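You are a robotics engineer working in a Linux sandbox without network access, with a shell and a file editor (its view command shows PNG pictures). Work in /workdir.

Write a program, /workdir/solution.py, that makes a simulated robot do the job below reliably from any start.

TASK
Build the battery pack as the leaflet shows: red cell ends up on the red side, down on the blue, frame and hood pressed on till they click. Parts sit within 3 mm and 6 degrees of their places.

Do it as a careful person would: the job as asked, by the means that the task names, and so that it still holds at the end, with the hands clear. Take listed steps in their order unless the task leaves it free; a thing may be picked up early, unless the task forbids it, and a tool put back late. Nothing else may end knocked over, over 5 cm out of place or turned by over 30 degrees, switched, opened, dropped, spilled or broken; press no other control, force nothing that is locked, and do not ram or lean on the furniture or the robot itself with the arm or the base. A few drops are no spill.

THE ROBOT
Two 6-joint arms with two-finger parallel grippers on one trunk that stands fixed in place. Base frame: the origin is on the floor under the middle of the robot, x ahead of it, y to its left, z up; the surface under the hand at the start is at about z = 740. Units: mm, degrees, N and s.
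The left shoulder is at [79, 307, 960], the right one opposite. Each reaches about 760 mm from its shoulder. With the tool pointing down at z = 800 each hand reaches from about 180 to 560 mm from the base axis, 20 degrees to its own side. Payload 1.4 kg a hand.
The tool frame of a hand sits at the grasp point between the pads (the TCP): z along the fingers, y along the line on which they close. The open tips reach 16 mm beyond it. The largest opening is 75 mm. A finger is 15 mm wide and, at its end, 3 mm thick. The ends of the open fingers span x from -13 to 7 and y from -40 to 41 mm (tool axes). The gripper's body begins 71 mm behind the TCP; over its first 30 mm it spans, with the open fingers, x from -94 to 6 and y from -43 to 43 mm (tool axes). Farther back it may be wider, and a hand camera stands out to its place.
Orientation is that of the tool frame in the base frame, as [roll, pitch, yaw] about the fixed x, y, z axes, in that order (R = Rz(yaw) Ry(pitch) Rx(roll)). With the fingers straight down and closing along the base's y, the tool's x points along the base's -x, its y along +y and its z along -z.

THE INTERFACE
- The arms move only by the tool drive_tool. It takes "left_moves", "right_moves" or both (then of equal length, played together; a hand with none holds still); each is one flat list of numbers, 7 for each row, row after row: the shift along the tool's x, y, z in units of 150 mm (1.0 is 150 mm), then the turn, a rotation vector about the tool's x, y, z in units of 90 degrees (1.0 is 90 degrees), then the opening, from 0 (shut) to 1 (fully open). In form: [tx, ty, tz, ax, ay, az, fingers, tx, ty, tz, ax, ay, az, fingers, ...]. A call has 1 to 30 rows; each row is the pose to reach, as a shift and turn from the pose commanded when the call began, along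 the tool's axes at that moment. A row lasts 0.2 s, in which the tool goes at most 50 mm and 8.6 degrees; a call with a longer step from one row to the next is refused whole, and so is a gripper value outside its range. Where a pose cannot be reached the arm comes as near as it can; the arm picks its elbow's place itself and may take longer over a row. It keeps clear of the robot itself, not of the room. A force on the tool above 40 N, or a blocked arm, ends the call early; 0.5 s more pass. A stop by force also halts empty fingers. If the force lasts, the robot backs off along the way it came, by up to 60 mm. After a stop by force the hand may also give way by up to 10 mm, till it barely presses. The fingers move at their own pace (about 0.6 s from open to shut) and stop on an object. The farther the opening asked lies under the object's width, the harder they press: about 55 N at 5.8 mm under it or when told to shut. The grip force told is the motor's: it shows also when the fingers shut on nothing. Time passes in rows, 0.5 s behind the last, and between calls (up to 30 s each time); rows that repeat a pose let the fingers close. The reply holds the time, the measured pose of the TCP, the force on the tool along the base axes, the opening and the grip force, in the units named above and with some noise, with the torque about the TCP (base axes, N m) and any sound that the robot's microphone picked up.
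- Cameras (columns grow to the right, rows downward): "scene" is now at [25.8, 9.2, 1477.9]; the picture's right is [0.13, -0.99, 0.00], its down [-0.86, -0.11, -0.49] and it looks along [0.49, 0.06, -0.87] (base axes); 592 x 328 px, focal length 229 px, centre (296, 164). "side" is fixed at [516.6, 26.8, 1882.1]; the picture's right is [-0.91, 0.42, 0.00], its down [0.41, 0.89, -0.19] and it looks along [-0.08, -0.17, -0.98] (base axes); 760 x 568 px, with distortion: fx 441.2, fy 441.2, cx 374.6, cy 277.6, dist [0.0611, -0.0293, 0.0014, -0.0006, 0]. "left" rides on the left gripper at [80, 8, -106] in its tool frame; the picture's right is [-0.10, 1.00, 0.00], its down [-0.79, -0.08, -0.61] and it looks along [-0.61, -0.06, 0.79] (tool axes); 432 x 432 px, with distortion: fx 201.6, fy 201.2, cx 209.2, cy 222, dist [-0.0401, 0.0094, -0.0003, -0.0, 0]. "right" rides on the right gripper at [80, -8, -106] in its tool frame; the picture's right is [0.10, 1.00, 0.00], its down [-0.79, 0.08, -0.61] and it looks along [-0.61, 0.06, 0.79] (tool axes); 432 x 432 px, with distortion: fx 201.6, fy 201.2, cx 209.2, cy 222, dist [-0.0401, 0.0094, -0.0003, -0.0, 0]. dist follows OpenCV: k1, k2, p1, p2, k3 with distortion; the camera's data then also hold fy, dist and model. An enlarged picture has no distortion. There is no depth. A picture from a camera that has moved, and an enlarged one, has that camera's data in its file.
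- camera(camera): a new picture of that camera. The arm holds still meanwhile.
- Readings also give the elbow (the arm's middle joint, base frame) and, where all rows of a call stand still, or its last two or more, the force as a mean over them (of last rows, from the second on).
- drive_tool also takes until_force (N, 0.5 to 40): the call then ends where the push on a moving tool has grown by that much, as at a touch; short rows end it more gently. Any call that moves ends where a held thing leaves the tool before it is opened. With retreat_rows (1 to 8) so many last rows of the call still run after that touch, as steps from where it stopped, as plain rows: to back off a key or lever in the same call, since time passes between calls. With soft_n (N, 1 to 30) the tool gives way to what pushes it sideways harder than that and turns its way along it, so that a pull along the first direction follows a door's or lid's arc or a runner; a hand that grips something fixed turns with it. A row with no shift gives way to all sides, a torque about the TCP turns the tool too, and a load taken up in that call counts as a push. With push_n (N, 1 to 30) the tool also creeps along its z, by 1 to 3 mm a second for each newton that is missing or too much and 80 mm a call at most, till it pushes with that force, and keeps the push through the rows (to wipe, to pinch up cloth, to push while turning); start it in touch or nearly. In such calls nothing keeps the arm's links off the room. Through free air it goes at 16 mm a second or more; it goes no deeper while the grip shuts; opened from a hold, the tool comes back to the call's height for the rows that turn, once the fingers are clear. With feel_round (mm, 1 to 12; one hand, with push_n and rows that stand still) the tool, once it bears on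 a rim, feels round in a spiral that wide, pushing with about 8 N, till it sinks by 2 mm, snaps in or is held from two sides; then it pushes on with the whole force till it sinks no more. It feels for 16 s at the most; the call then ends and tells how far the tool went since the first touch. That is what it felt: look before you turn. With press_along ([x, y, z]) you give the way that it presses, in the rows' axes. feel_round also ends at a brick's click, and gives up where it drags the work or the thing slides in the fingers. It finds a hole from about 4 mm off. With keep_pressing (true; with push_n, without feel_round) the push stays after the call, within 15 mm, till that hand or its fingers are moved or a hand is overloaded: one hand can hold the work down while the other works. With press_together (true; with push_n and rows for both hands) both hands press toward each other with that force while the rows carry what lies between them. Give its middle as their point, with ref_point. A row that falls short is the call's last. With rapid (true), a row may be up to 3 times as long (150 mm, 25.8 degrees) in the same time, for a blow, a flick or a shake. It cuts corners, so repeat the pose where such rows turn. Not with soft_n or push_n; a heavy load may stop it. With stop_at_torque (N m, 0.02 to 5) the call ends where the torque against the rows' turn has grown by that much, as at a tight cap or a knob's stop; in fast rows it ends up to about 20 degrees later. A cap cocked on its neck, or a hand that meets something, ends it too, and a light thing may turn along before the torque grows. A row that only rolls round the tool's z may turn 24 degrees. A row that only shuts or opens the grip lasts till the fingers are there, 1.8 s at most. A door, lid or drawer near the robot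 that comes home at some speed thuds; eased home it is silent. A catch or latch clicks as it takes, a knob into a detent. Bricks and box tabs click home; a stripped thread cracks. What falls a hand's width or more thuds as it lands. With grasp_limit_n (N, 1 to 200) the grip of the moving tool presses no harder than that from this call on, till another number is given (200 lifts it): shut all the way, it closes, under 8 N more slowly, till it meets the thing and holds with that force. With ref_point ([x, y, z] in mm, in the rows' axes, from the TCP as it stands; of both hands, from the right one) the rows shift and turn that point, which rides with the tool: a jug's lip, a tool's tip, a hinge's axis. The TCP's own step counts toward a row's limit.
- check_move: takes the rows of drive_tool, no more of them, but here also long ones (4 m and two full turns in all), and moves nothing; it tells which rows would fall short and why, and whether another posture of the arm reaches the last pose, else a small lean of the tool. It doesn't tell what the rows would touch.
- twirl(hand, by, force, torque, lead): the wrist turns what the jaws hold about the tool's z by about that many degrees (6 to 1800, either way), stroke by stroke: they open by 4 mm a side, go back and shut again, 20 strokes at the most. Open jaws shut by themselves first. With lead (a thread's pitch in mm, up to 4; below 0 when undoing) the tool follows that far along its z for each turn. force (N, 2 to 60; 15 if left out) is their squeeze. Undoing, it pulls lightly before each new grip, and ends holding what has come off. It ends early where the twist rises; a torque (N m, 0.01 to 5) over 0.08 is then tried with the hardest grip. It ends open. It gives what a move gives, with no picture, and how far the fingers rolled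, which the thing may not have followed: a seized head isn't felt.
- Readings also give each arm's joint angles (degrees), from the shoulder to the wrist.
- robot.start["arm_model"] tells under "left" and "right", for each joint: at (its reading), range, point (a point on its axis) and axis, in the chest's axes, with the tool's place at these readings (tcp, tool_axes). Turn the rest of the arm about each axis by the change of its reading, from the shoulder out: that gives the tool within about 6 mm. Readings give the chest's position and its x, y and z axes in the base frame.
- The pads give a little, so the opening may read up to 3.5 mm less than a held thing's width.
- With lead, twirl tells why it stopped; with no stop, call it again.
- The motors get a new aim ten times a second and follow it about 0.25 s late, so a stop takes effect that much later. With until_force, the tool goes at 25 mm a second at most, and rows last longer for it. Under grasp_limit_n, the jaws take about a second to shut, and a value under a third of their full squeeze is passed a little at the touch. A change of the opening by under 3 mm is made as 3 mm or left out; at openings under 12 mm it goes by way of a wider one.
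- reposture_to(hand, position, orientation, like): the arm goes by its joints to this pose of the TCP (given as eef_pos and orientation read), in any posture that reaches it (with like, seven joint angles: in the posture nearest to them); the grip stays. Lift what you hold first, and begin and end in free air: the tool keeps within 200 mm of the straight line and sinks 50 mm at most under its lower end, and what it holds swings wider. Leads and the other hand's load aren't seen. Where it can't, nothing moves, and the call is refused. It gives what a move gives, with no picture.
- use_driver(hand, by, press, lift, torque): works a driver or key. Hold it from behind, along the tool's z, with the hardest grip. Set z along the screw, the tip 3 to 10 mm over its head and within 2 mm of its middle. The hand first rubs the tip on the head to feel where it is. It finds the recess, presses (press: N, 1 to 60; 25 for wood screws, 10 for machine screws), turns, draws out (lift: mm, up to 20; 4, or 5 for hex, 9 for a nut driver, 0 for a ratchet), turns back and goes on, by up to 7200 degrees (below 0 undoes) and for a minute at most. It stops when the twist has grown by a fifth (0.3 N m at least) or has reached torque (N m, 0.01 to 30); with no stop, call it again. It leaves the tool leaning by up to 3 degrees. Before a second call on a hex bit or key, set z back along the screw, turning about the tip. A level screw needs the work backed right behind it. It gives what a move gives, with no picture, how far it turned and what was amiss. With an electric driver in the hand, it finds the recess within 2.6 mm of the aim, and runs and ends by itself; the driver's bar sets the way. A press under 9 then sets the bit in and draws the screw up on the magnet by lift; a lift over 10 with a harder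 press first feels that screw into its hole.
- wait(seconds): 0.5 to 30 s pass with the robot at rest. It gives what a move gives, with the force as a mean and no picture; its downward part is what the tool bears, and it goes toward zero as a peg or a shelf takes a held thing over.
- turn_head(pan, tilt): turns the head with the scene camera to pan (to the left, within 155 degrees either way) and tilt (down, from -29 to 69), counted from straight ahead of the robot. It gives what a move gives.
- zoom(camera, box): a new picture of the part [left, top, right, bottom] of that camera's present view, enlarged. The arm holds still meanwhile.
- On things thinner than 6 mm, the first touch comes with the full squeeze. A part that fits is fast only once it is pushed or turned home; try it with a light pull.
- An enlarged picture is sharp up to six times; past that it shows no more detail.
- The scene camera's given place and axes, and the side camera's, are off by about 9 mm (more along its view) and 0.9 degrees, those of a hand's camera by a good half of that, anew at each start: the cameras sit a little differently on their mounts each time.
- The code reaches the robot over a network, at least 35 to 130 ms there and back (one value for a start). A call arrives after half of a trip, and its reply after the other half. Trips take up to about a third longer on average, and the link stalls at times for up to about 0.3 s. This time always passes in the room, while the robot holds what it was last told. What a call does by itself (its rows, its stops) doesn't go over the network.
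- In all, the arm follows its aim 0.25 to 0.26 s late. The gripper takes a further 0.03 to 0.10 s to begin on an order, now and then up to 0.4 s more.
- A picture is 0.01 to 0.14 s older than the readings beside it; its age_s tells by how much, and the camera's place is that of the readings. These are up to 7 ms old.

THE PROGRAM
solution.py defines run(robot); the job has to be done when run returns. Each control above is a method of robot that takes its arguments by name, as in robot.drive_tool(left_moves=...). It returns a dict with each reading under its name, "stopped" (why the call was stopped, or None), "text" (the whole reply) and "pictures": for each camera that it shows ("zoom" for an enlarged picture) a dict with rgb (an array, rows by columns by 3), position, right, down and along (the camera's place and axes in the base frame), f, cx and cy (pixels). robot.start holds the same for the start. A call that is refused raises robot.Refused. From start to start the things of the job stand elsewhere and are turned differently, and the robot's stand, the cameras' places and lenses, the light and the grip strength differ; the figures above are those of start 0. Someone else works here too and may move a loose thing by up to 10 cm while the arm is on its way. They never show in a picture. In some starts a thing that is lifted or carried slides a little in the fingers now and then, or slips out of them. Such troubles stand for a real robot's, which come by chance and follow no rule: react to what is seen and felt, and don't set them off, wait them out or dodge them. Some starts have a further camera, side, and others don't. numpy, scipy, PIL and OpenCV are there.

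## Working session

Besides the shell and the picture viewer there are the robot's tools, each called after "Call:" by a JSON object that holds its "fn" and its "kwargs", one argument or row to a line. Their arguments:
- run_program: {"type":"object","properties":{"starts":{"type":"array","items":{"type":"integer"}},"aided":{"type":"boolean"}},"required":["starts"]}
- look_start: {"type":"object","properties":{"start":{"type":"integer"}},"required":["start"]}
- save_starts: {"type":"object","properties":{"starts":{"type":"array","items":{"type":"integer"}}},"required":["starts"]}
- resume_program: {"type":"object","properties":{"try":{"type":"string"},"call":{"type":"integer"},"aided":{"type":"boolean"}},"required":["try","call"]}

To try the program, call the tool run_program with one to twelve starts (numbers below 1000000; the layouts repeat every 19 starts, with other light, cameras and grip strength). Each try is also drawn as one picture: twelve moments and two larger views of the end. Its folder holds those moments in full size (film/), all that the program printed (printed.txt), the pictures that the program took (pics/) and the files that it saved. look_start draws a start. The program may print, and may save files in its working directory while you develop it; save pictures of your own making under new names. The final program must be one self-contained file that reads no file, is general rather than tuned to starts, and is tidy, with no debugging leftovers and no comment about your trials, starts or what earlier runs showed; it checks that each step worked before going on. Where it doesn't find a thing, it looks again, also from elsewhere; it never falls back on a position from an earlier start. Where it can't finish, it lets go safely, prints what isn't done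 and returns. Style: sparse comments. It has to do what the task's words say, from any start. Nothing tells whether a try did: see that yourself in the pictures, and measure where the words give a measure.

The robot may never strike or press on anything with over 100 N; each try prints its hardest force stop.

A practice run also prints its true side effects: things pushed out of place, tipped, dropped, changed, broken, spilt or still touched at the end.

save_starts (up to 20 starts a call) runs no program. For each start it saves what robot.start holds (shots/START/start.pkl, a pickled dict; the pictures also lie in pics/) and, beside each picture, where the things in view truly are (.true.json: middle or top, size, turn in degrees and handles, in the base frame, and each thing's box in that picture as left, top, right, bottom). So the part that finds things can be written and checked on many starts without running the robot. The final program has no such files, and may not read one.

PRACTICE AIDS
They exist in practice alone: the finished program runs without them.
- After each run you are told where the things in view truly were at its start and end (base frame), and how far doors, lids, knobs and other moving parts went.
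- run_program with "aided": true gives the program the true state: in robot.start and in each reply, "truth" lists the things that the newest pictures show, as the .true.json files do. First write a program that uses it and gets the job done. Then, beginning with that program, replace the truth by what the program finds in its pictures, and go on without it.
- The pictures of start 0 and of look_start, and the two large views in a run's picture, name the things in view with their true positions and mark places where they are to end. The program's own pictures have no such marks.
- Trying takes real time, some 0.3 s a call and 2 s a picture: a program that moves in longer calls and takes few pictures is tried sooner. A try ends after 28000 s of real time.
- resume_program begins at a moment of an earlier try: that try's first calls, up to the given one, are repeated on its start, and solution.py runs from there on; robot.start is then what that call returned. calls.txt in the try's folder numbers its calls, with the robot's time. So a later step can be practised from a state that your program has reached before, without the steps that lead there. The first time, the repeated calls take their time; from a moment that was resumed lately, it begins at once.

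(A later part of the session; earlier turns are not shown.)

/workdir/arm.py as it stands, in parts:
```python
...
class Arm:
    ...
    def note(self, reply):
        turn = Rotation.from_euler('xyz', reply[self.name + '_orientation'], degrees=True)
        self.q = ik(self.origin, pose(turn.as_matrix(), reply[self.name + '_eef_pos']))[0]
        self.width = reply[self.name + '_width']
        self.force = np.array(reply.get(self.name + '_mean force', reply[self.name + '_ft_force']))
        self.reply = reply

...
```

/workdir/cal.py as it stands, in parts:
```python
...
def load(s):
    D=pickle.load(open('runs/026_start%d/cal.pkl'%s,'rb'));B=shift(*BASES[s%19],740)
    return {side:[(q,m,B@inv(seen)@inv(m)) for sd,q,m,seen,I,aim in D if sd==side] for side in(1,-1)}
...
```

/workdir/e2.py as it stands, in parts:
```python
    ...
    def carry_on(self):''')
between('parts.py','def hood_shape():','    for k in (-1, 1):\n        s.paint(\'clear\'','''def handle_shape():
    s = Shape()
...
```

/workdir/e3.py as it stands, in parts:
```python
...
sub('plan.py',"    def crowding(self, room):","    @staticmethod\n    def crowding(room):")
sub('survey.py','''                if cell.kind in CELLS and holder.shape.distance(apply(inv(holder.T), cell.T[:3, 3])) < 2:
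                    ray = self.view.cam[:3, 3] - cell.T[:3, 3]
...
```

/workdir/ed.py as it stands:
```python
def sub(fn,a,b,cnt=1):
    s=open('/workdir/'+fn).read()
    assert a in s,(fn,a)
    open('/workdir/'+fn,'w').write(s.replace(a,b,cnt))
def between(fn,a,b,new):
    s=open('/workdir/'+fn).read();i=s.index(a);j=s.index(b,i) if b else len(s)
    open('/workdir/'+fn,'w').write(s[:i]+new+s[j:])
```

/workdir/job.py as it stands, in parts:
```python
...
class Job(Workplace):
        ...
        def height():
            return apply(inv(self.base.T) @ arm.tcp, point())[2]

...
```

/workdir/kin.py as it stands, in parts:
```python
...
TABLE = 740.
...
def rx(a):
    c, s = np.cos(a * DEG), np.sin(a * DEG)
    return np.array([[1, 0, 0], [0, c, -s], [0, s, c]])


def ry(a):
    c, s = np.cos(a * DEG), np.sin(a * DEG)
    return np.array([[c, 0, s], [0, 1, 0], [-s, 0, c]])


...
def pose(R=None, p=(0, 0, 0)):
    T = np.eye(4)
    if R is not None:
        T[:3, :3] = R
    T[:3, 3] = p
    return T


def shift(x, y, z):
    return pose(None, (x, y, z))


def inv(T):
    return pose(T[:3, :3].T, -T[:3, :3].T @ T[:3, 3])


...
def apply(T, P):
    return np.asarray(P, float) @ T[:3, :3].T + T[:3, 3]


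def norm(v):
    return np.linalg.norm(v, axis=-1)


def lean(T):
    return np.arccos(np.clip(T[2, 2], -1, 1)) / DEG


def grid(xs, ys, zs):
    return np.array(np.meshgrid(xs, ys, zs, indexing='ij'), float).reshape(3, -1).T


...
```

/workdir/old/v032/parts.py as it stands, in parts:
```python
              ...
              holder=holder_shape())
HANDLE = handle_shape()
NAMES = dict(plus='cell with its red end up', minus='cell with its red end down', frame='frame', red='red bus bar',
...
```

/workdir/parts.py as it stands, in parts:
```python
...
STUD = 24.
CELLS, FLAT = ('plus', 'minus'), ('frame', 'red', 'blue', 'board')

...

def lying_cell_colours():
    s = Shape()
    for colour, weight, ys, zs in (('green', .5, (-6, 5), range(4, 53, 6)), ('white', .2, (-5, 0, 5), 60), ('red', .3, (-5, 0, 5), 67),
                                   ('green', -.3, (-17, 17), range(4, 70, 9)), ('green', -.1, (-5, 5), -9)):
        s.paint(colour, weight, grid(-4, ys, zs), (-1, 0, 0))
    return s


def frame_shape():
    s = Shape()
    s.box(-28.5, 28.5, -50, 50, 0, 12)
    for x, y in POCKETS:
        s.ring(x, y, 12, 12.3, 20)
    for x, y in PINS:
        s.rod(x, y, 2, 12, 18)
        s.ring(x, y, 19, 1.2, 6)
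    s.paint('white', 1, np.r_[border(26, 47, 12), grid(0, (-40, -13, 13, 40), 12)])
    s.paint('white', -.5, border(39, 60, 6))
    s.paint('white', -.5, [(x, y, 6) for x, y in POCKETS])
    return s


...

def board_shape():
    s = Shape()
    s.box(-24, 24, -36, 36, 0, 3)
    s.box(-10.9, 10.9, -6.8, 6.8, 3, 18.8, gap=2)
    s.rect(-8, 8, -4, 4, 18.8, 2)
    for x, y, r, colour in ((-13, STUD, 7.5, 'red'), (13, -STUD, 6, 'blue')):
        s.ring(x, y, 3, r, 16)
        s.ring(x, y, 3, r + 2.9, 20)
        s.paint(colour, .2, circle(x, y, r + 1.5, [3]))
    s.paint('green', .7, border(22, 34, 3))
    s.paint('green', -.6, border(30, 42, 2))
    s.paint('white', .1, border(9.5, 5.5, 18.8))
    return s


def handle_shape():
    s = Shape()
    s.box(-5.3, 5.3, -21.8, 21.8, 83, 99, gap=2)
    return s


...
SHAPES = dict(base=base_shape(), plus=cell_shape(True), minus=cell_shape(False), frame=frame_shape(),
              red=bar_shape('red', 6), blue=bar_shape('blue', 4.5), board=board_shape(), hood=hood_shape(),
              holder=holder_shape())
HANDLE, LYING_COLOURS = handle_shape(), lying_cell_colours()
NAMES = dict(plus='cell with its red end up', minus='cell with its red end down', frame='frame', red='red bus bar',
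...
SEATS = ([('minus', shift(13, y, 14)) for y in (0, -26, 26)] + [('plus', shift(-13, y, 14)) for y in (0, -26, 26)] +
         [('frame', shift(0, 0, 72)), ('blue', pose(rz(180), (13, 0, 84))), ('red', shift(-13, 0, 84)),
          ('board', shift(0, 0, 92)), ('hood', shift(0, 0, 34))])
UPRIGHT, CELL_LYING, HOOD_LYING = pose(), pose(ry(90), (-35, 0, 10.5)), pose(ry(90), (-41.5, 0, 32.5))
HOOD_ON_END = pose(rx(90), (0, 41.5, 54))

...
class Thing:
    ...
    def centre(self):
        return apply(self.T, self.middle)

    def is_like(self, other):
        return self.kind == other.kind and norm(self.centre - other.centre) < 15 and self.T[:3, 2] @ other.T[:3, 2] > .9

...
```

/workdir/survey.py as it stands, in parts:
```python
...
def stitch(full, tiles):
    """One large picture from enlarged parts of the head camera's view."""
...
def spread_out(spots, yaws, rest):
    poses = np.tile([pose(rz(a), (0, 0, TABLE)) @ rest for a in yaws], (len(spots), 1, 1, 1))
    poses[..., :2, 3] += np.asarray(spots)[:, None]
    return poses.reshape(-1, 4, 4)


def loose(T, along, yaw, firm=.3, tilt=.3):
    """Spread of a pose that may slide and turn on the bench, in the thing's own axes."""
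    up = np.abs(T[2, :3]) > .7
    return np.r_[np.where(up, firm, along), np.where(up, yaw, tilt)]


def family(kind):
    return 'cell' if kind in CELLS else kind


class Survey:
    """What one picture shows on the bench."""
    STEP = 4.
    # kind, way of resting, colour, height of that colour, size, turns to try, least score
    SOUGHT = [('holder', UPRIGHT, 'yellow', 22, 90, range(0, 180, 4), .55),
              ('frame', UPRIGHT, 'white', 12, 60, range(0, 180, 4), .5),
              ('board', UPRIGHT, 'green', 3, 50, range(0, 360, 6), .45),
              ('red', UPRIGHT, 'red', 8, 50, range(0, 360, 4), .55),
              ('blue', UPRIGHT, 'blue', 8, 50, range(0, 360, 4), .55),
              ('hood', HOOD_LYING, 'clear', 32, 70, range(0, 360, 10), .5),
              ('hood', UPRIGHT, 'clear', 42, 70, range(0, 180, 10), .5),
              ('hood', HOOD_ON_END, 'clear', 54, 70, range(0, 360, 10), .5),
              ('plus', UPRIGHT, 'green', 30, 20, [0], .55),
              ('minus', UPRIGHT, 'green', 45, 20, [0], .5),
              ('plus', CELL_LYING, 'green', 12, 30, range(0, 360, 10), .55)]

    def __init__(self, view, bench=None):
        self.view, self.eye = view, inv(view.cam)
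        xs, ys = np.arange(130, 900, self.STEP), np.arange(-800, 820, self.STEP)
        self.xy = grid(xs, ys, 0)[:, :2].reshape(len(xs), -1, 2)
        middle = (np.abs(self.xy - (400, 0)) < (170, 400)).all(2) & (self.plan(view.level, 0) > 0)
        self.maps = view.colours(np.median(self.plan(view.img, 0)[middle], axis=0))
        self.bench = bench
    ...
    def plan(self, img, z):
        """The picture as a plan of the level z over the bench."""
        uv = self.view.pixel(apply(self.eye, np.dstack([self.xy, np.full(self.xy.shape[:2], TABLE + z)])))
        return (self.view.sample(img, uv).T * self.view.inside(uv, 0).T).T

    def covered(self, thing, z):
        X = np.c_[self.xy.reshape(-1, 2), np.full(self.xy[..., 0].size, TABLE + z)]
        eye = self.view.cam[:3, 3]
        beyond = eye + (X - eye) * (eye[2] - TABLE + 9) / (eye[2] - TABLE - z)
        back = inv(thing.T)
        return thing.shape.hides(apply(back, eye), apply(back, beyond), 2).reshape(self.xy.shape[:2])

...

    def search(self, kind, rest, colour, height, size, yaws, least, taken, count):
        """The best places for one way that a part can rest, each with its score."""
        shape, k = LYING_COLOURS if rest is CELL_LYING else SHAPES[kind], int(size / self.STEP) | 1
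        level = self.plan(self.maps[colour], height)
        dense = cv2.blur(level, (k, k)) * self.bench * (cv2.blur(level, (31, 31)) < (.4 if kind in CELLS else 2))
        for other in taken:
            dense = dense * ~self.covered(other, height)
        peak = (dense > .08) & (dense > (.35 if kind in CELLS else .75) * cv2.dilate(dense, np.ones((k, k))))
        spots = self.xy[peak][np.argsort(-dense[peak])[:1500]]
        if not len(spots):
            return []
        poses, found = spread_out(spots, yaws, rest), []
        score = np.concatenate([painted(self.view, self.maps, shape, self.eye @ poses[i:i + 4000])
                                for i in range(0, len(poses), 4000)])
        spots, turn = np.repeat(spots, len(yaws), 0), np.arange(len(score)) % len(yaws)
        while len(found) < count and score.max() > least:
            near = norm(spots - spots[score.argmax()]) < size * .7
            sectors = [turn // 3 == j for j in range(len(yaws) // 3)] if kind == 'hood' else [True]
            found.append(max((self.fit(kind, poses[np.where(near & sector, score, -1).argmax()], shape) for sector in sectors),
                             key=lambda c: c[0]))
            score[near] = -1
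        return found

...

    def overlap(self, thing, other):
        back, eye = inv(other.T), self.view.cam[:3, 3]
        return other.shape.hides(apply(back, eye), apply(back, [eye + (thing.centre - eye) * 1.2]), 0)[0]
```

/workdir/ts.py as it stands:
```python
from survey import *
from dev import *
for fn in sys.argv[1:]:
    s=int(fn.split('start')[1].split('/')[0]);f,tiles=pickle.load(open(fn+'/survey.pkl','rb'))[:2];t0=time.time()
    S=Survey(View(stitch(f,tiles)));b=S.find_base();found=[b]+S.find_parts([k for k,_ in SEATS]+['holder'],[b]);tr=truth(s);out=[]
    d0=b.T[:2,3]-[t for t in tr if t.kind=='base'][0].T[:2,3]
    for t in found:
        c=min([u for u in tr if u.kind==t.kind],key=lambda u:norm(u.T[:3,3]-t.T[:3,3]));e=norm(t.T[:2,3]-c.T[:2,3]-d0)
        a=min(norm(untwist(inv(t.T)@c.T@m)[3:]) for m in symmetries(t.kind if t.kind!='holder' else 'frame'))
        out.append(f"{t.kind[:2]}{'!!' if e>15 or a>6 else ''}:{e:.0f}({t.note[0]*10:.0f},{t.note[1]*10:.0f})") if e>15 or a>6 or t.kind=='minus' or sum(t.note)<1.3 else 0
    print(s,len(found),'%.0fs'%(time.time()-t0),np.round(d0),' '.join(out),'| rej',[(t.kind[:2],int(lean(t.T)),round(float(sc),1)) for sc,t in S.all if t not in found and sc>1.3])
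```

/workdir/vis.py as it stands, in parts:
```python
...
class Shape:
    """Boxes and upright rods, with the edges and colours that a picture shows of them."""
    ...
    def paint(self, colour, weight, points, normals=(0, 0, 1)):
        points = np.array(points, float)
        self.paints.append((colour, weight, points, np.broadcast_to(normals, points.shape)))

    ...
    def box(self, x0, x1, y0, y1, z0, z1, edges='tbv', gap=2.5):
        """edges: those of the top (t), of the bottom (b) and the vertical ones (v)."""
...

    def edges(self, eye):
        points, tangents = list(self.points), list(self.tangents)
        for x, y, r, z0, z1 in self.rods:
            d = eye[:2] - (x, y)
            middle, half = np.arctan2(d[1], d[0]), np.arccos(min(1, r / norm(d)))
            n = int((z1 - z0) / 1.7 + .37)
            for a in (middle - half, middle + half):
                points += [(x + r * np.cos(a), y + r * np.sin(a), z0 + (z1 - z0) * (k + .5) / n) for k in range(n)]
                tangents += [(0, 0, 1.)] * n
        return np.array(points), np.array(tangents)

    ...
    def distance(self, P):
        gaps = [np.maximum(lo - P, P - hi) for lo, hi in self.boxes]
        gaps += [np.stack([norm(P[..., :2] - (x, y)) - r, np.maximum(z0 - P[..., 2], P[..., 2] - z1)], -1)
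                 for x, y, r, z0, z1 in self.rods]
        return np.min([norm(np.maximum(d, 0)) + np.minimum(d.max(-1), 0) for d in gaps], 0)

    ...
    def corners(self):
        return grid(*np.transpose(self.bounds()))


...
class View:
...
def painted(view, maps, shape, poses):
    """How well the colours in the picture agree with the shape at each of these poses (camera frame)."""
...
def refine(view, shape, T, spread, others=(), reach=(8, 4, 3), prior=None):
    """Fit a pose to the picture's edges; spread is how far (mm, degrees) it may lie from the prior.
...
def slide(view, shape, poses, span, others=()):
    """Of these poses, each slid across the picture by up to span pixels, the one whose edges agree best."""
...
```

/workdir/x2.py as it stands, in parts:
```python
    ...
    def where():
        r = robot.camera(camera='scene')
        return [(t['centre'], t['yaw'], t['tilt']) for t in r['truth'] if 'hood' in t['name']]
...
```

View /tmp/a.png

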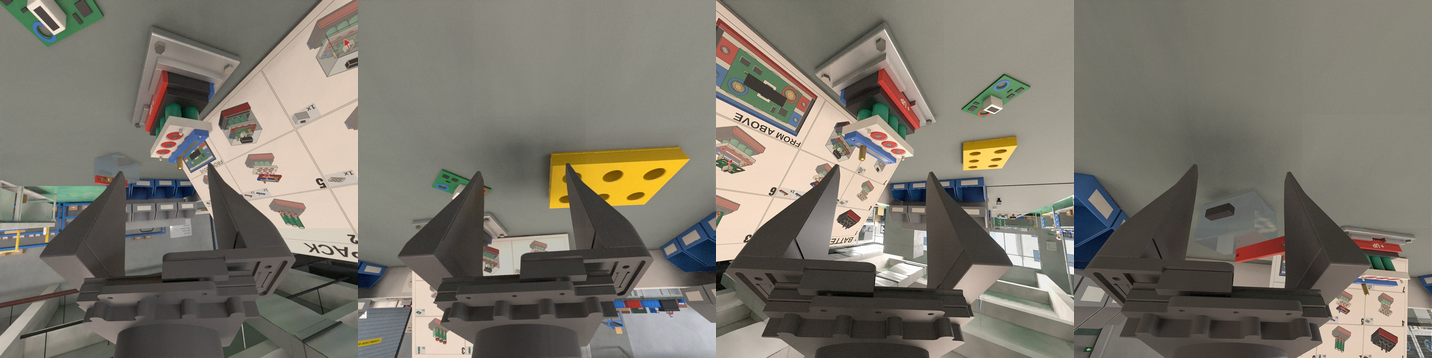

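```bash
cd /workdir && mkdir -p old/v034 && cp kin.py vis.py parts.py survey.py plan.py arm.py eyes.py job.py old/v034/ && python3 - <<'E'
from ed import *
between('parts.py',"def lying_cell_colours():","def frame_shape():",'''def lying_cell_colours():
    s, sides = Shape(), np.array([(-.77, -.64, 0), (-1, 0, 0), (-.77, .64, 0)])
    for colour, weight, zs in (('green', .5, range(4, 53, 6)), ('white', .2, (58, 61)), ('red', .3, (66, 68))):
        s.paint(colour, weight, [10.3 * side + (0, 0, z) for z in zs for side in sides], np.tile(sides, (len(zs), 1)))
    s.paint('green', -.25, grid(0, (-19, 19), range(4, 70, 9)), (-1, 0, 0))
    return s


''')
sub('parts.py',"def board_shape():",'''def fallen_bar_colours(colour, up):
    s, ys = Shape(), np.linspace(-46, 46, 11)
    s.paint(colour, .9, np.r_[grid(10 * up, ys, 4), grid(6.5 * up, ys, (0, 8))], (up, 0, 0))
    s.paint(colour, -.7, np.r_[grid(0, ys, (-15, 23)), grid(5 * up, (-58, 58), 4)], (up, 0, 0))
    s.paint('yellow', .25, grid(2 * up, STUD, (18, 22, 26)), (up, 0, 0))
    return s


def board_shape():''')
sub('parts.py',"HANDLE, LYING_COLOURS = handle_shape(), lying_cell_colours()","HANDLE = handle_shape()")
sub('parts.py',"HOOD_ON_END = pose(rx(90), (0, 41.5, 54))","HOOD_ON_END, BAR_FALLEN = pose(rx(90), (0, 41.5, 54)), {up: pose(ry(-90 * up), (4 * up, 0, 10)) for up in (-1, 1)}")
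sub('parts.py',"CELLS, FLAT = ('plus', 'minus'), ('frame', 'red', 'blue', 'board')","CELLS, BARS, FLAT = ('plus', 'minus'), ('red', 'blue'), ('frame', 'red', 'blue', 'board')")
sub('vis.py',"    def edges(self, eye):",'''    def above(self, z):
        """The boxes and rods that reach over this height."""
        s = Shape()
        s.boxes, s.rods = [box for box in self.boxes if box[1, 2] > z], self.rods
        return s

    def edges(self, eye):''')
sub('survey.py',"# kind, way of resting, colour, height of that colour, size, turns to try, least score","# kind, way of resting, colour, height of that colour, size, turns to try, least score, colours if not the shape's")
sub('survey.py',"range(0, 360, 10), .55)]","""range(0, 360, 10), .55, lying_cell_colours())]
    SOUGHT += [(kind, rest, kind, 16, 40, range(0, 360, 4), .55, fallen_bar_colours(kind, up))
               for kind in BARS for up, rest in BAR_FALLEN.items()]""")
between('survey.py',"    def search(self","    def overlap(",'''    def search(self, taken, kind, rest, colour, height, size, yaws, least, colours=None):
        """The best places for one way that a part can rest, each with its score."""
        colours, k = colours or SHAPES[kind], int(size / self.STEP) | 1
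        level = self.plan(self.maps[colour], height)
        dense = cv2.blur(level, (k, k)) * self.bench * (cv2.blur(level, (31, 31)) < (.4 if kind in CELLS else 2))
        for other in taken:
            if other.kind not in ('holder', 'hood'):
                dense = dense * ~self.covered(Thing(other.kind, other.T, other.shape.above(20 * (other.kind == 'base'))), height)
        peak = (dense > .08) & (dense > (.35 if kind in CELLS else .75) * cv2.dilate(dense, np.ones((k, k))))
        spots = self.xy[peak][np.argsort(-dense[peak])[:1500]]
        if not len(spots):
            return []
        poses, found = spread_out(spots, yaws, rest), []
        score = np.concatenate([painted(self.view, self.maps, colours, self.eye @ poses[i:i + 4000])
                                for i in range(0, len(poses), 4000)])
        spots, turn = np.repeat(spots, len(yaws), 0), np.arange(len(score)) % len(yaws)
        for _ in range(12 if kind in CELLS else 1):
            if score.max() < least:
                break
            near = norm(spots - spots[score.argmax()]) < size * .7
            for sector in [turn // 3 == j for j in range(len(yaws) // 3)] if kind == 'hood' else [True]:
                T = poses[np.where(near & sector, score, -1).argmax()]
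                found.append(self.fit(kind, T, colours))
                found += [self.fit(kind, perch, colours, bonus) for perch, bonus in self.perches(Thing(kind, T), taken)]
            score[near] = -1
        return found

    def perches(self, thing, supports):
        """Where else along its line of sight a thing may rest: on the holder, the hood or the base's plate."""
        ray = self.view.cam[:3, 3] - thing.centre
        for support in supports:
            top = 10 if support.kind == 'base' else apply(support.T, support.shape.corners())[:, 2].max() - TABLE
            pocket = support.kind == 'holder' and thing.kind in CELLS and lean(thing.T) < 45
            step = ray * (4 if pocket else top) / ray[2]
            under = apply(inv(support.T), np.r_[(thing.centre + step)[:2], TABLE + top - 1])
            if support.kind in ('holder', 'hood', 'base') and support.shape.distance(under) <= 0:
                yield shift(*step) @ thing.T, .1 * (support.kind != 'hood')

    def fit(self, kind, rest, colours, bonus=0):
        shape, T = SHAPES[kind], self.eye @ rest
        T = slide(self.view, shape, [T], 14 if kind == 'hood' else 6)
        ray = apply(self.view.cam, T[:3, 3]) - self.view.cam[:3, 3]
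        T = self.eye @ pose(rest[:3, :3], self.view.cam[:3, 3] + ray * (rest[2, 3] - self.view.cam[2, 3]) / ray[2])
        T, quality, _ = refine(self.view, shape, T, loose(rest, 6, 6), reach=(6, 4, 3))
        thing = Thing(kind, self.view.cam @ T)
        thing.note = (quality, painted(self.view, self.maps, colours, T[None])[0])  #dev
        score = quality + min(1, painted(self.view, self.maps, colours, T[None])[0]) + bonus
        return score * (quality > (.45 if kind in CELLS else .25)), thing

    def find_base(self):
        found = self.search([], 'base', UPRIGHT, 'black', 44, 60, range(-180, 180, 6), .6)
        return found[0][1] if found and found[0][0] > 1 else None

    def find_parts(self, kinds, taken, refuted=()):
        """The listed things, as far as they are seen beside those already taken."""
        self.all = []  #dev
        found = []
        for group in ({'holder'}, {'hood'}, {'cell', *FLAT}):
            wanted, chosen = [family(kind) for kind in kinds if family(kind) in group], []
            candidates = [(score - .15 * sum(thing.is_like(t) for t in refuted), thing)
                          for how in self.SOUGHT if family(how[0]) in wanted for score, thing in self.search(taken + found, *how)]
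            self.all += candidates  #dev
            for score, thing in sorted(candidates, key=lambda c: -c[0]):
                if score > (1.2 if thing.kind in CELLS else 1.1) and family(thing.kind) in wanted:
                    if not any(self.overlap(thing, rival) for rival in chosen):
                        wanted.remove(family(thing.kind))
                        chosen.append(thing)
            found += chosen
        return found

''')
E
cat > tl.py <<'E'
from survey import *
from dev import *
for fn in sys.argv[1:]:
    S=Survey(View(stitch(*pickle.load(open(fn,'rb'))[:2])));b=S.find_base();t0=time.time()
    if not b: print(fn,'no base');continue
    found=S.find_parts([k for k,_ in SEATS]+['holder'],[b]);out=[]
    f=lambda t:'%s%s z%.0f %.2f+%.2f'%(t.kind[:2],'L' if lean(t.T)>45 else '',t.centre[2]-740,t.note[0],t.note[1])
    for t in found:
        riv=sorted([(s,u) for s,u in S.all if s>1.15 and u is not t and u.kind not in('hood','holder') and not u.is_like(t) and S.overlap(u,t)],key=lambda c:-c[0])
        if (riv or lean(t.T)>45 or sum(t.note)<1.35) and t.kind not in('hood','holder'):
            out.append('%s %s{%s}'%(np.round(t.centre[:2]).astype(int).tolist(),f(t),', '.join(f(u) for s,u in riv[:2])))
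    print(fn[5:],len(found),'%.0fs'%(time.time()-t0),'; '.join(out))
E
python3 tl.py runs/034_start50/survey2.pkl runs/034_start51/survey{1,4}.pkl runs/034_start47/survey2.pkl runs/034_start5{2,4}/survey3.pkl runs/034_start53/survey7.pkl runs/033_start38/survey5.pkl runs/033_start41/survey2.pkl runs/033_start43/survey{2,12}.pkl runs/022_start1/survey2.pkl; python3 ts.py runs/006_* | cut -c1-140
```

```text
034_start50/survey2.pkl 10 7s [429, -521] re z13 0.69+1.08{reL z10 0.56+0.70, reL z10 0.56+0.69}; [486, -26] plL z11 0.71+0.81{mi z35 0.47+0.89, mi z35 0.48+0.88}
034_start51/survey1.pkl 12 6s [504, -409] re z13 0.73+1.07{reL z10 0.60+0.86, reL z10 0.54+0.78}; [566, -17] plL z11 0.64+0.97{}; [619, 31] plL z10 0.59+0.85{}
034_start51/survey4.pkl 9 6s [504, -409] re z13 0.73+1.08{reL z10 0.61+0.88, reL z10 0.55+0.77}; [630, 24] plL z10 0.64+0.84{}; [612, 48] plL z10 0.68+0.72{mi z35 0.47+0.89, mi z35 0.48+0.88}
034_start47/survey2.pkl 10 8s [630, 278] plL z10 0.56+0.85{}
runs/034_start52/survey3.pkl no base
runs/034_start54/survey3.pkl no base
runs/034_start53/survey7.pkl no base
033_start38/survey5.pkl 12 8s [619, 185] plL z10 0.70+0.97{}; [560, 122] plL z10 0.59+0.92{}; [600, -36] mi z45 0.45+0.86{}
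033_start41/survey2.pkl 12 7s [523, -72] plL z10 0.67+0.88{}
033_start43/survey2.pkl 12 8s [662, -130] re z13 0.77+1.08{reL z10 0.62+0.81, reL z10 0.56+0.75}; [731, 170] plL z10 0.75+0.95{}; [579, 77] pl z35 0.81+0.81{plL z11 0.52+0.66}; [496, 145] pl z35 0.80+0.81{plL z11 0.49+0.69}; [693, 220] plL z10 0.62+0.94{}; [475, 466] pl z35 0.75+0.81{plL z11 0.61+0.64, mi z35 0.54+0.64}
033_start43/survey12.pkl 10 8s [663, -134] re z13 0.76+1.08{reL z10 0.66+0.86, reL z10 0.55+0.75}; [552, 58] plL z10 0.78+0.97{mi z35 0.59+0.79}; [513, 404] plL z10 0.62+0.94{}
022_start1/survey2.pkl 12 8s [564, 210] plL z10 0.74+0.96{}; [592, 457] plL z11 0.61+0.96{}
19 13 11s [-8.  1.] mi:2(6,9) mi:2(6,9) mi:2(6,8) | rej [('ho', 90, 1.4), ('ho', 89, 1.7), ('mi', 0, 1.5), ('mi', 0, 1.6), ('mi', 0, 1.5), (
20 13 12s [-1. -2.] mi:1(6,9) mi:2(6,9) mi:2(6,9) | rej [('ho', 89, 1.3), ('ho', 89, 1.3), ('mi', 0, 1.5), ('mi', 0, 1.6), ('mi', 0, 1.5), (
21 13 9s [5. 7.] ho:7(5,7) mi:5(6,10) mi:6(6,9) mi:7(6,9) | rej [('mi', 0, 1.5), ('mi', 0, 1.5), ('mi', 0, 1.6), ('mi', 0, 1.5), ('mi', 0, 1
22 13 10s [10. -5.] mi:3(6,10) mi:2(6,10) mi:1(6,10) | rej [('ho', 89, 1.4), ('mi', 0, 1.6), ('mi', 0, 1.7), ('mi', 0, 1.6), ('mi', 0, 1.7),
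23 13 10s [-2.  7.] mi:3(6,10) mi:5(6,10) mi:5(6,10) | rej [('ho', 89, 1.5), ('mi', 0, 1.6), ('mi', 0, 1.6), ('mi', 0, 1.6), ('mi', 0, 1.6),
24 13 10s [ 2. 17.] mi:7(6,10) mi:6(6,10) mi:9(6,10) | rej [('mi', 0, 1.6), ('mi', 0, 1.5), ('mi', 0, 1.4), ('mi', 0, 1.5), ('re', 89, 1.3),
25 13 9s [11.  7.] mi:1(6,10) mi:1(6,10) mi:1(6,9) | rej [('ho', 89, 1.3), ('mi', 0, 1.6), ('mi', 0, 1.5), ('mi', 0, 1.5), ('mi', 0, 1.5), (
26 13 10s [ 8. 10.] mi:6(6,10) mi:9(6,10) mi:5(6,10) | rej [('ho', 89, 1.4), ('mi', 0, 1.6), ('mi', 0, 1.6), ('mi', 0, 1.7), ('mi', 0, 1.6),
27 13 10s [-12. -15.] mi:7(6,10) bl!!:18(7,10) mi:6(6,10) mi:9(6,10) | rej [('ho', 89, 1.5), ('mi', 0, 1.6), ('mi', 0, 1.6), ('mi', 0, 1.6)]
28 13 11s [  6. -12.] mi:5(6,10) mi:4(6,10) mi:5(6,10) | rej [('ho', 90, 1.4), ('mi', 0, 1.6), ('mi', 0, 1.6), ('mi', 0, 1.6), ('mi', 0, 1.6
29 13 12s [29.  2.] mi:11(6,10) mi:7(6,9) mi:10(7,8) | rej [('ho', 90, 1.3), ('ho', 89, 1.4), ('mi', 0, 1.5), ('mi', 0, 1.7), ('mi', 0, 1.5)
30 13 10s [ 8. -2.] mi:8(6,10) mi:5(6,9) mi:7(7,8) | rej [('mi', 0, 1.5), ('mi', 0, 1.7), ('mi', 0, 1.5), ('mi', 0, 1.5)]
```

```bash
cd /workdir && wc -l *.py && ls runs | tail -30
```

```text
   228 arm.py
    10 bd.py
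     9 build.py
    28 cal.py
    15 cal2.py
    14 cal3.py
     8 d.py
    29 dev.py
    14 dr.py
   264 e1.py
   133 e2.py
    47 e3.py
     7 ed.py
   330 eyes.py
    26 gd.py
    19 gd2.py
    27 gd3.py
     6 hl.py
    10 hl2.py
   383 job.py
   121 kin.py
     8 lagd.py
    10 lay.py
    12 mont.py
   206 parts.py
     9 pl.py
   385 plan.py
     7 qd.py
    18 sm.py
  2070 solution.py
   190 survey.py
    12 sv.py
    10 t11.py
     5 t12.py
    15 tc.py
    18 th.py
    13 th2.py
    12 tl.py
    13 tl2.py
    32 tp.py
    17 trace_.py
    11 ts.py
   249 vis.py
    14 x1.py
    26 x2.py
    22 x3.py
    12 x4.py
    19 x5.py
    14 xbegin.py
  5157 total
029_start1
030_start14
031_start33
031_start34
031_start35
031_start36
031_start37
031_start39
031_start44
031_start49
032_start33
032_start34
032_start35
032_start36
032_start37
032_start39
032_start44
032_start49
033_start38
033_start40
033_start41
033_start43
034_start45
034_start46
034_start47
034_start50
034_start51
034_start52
034_start53
034_start54
```

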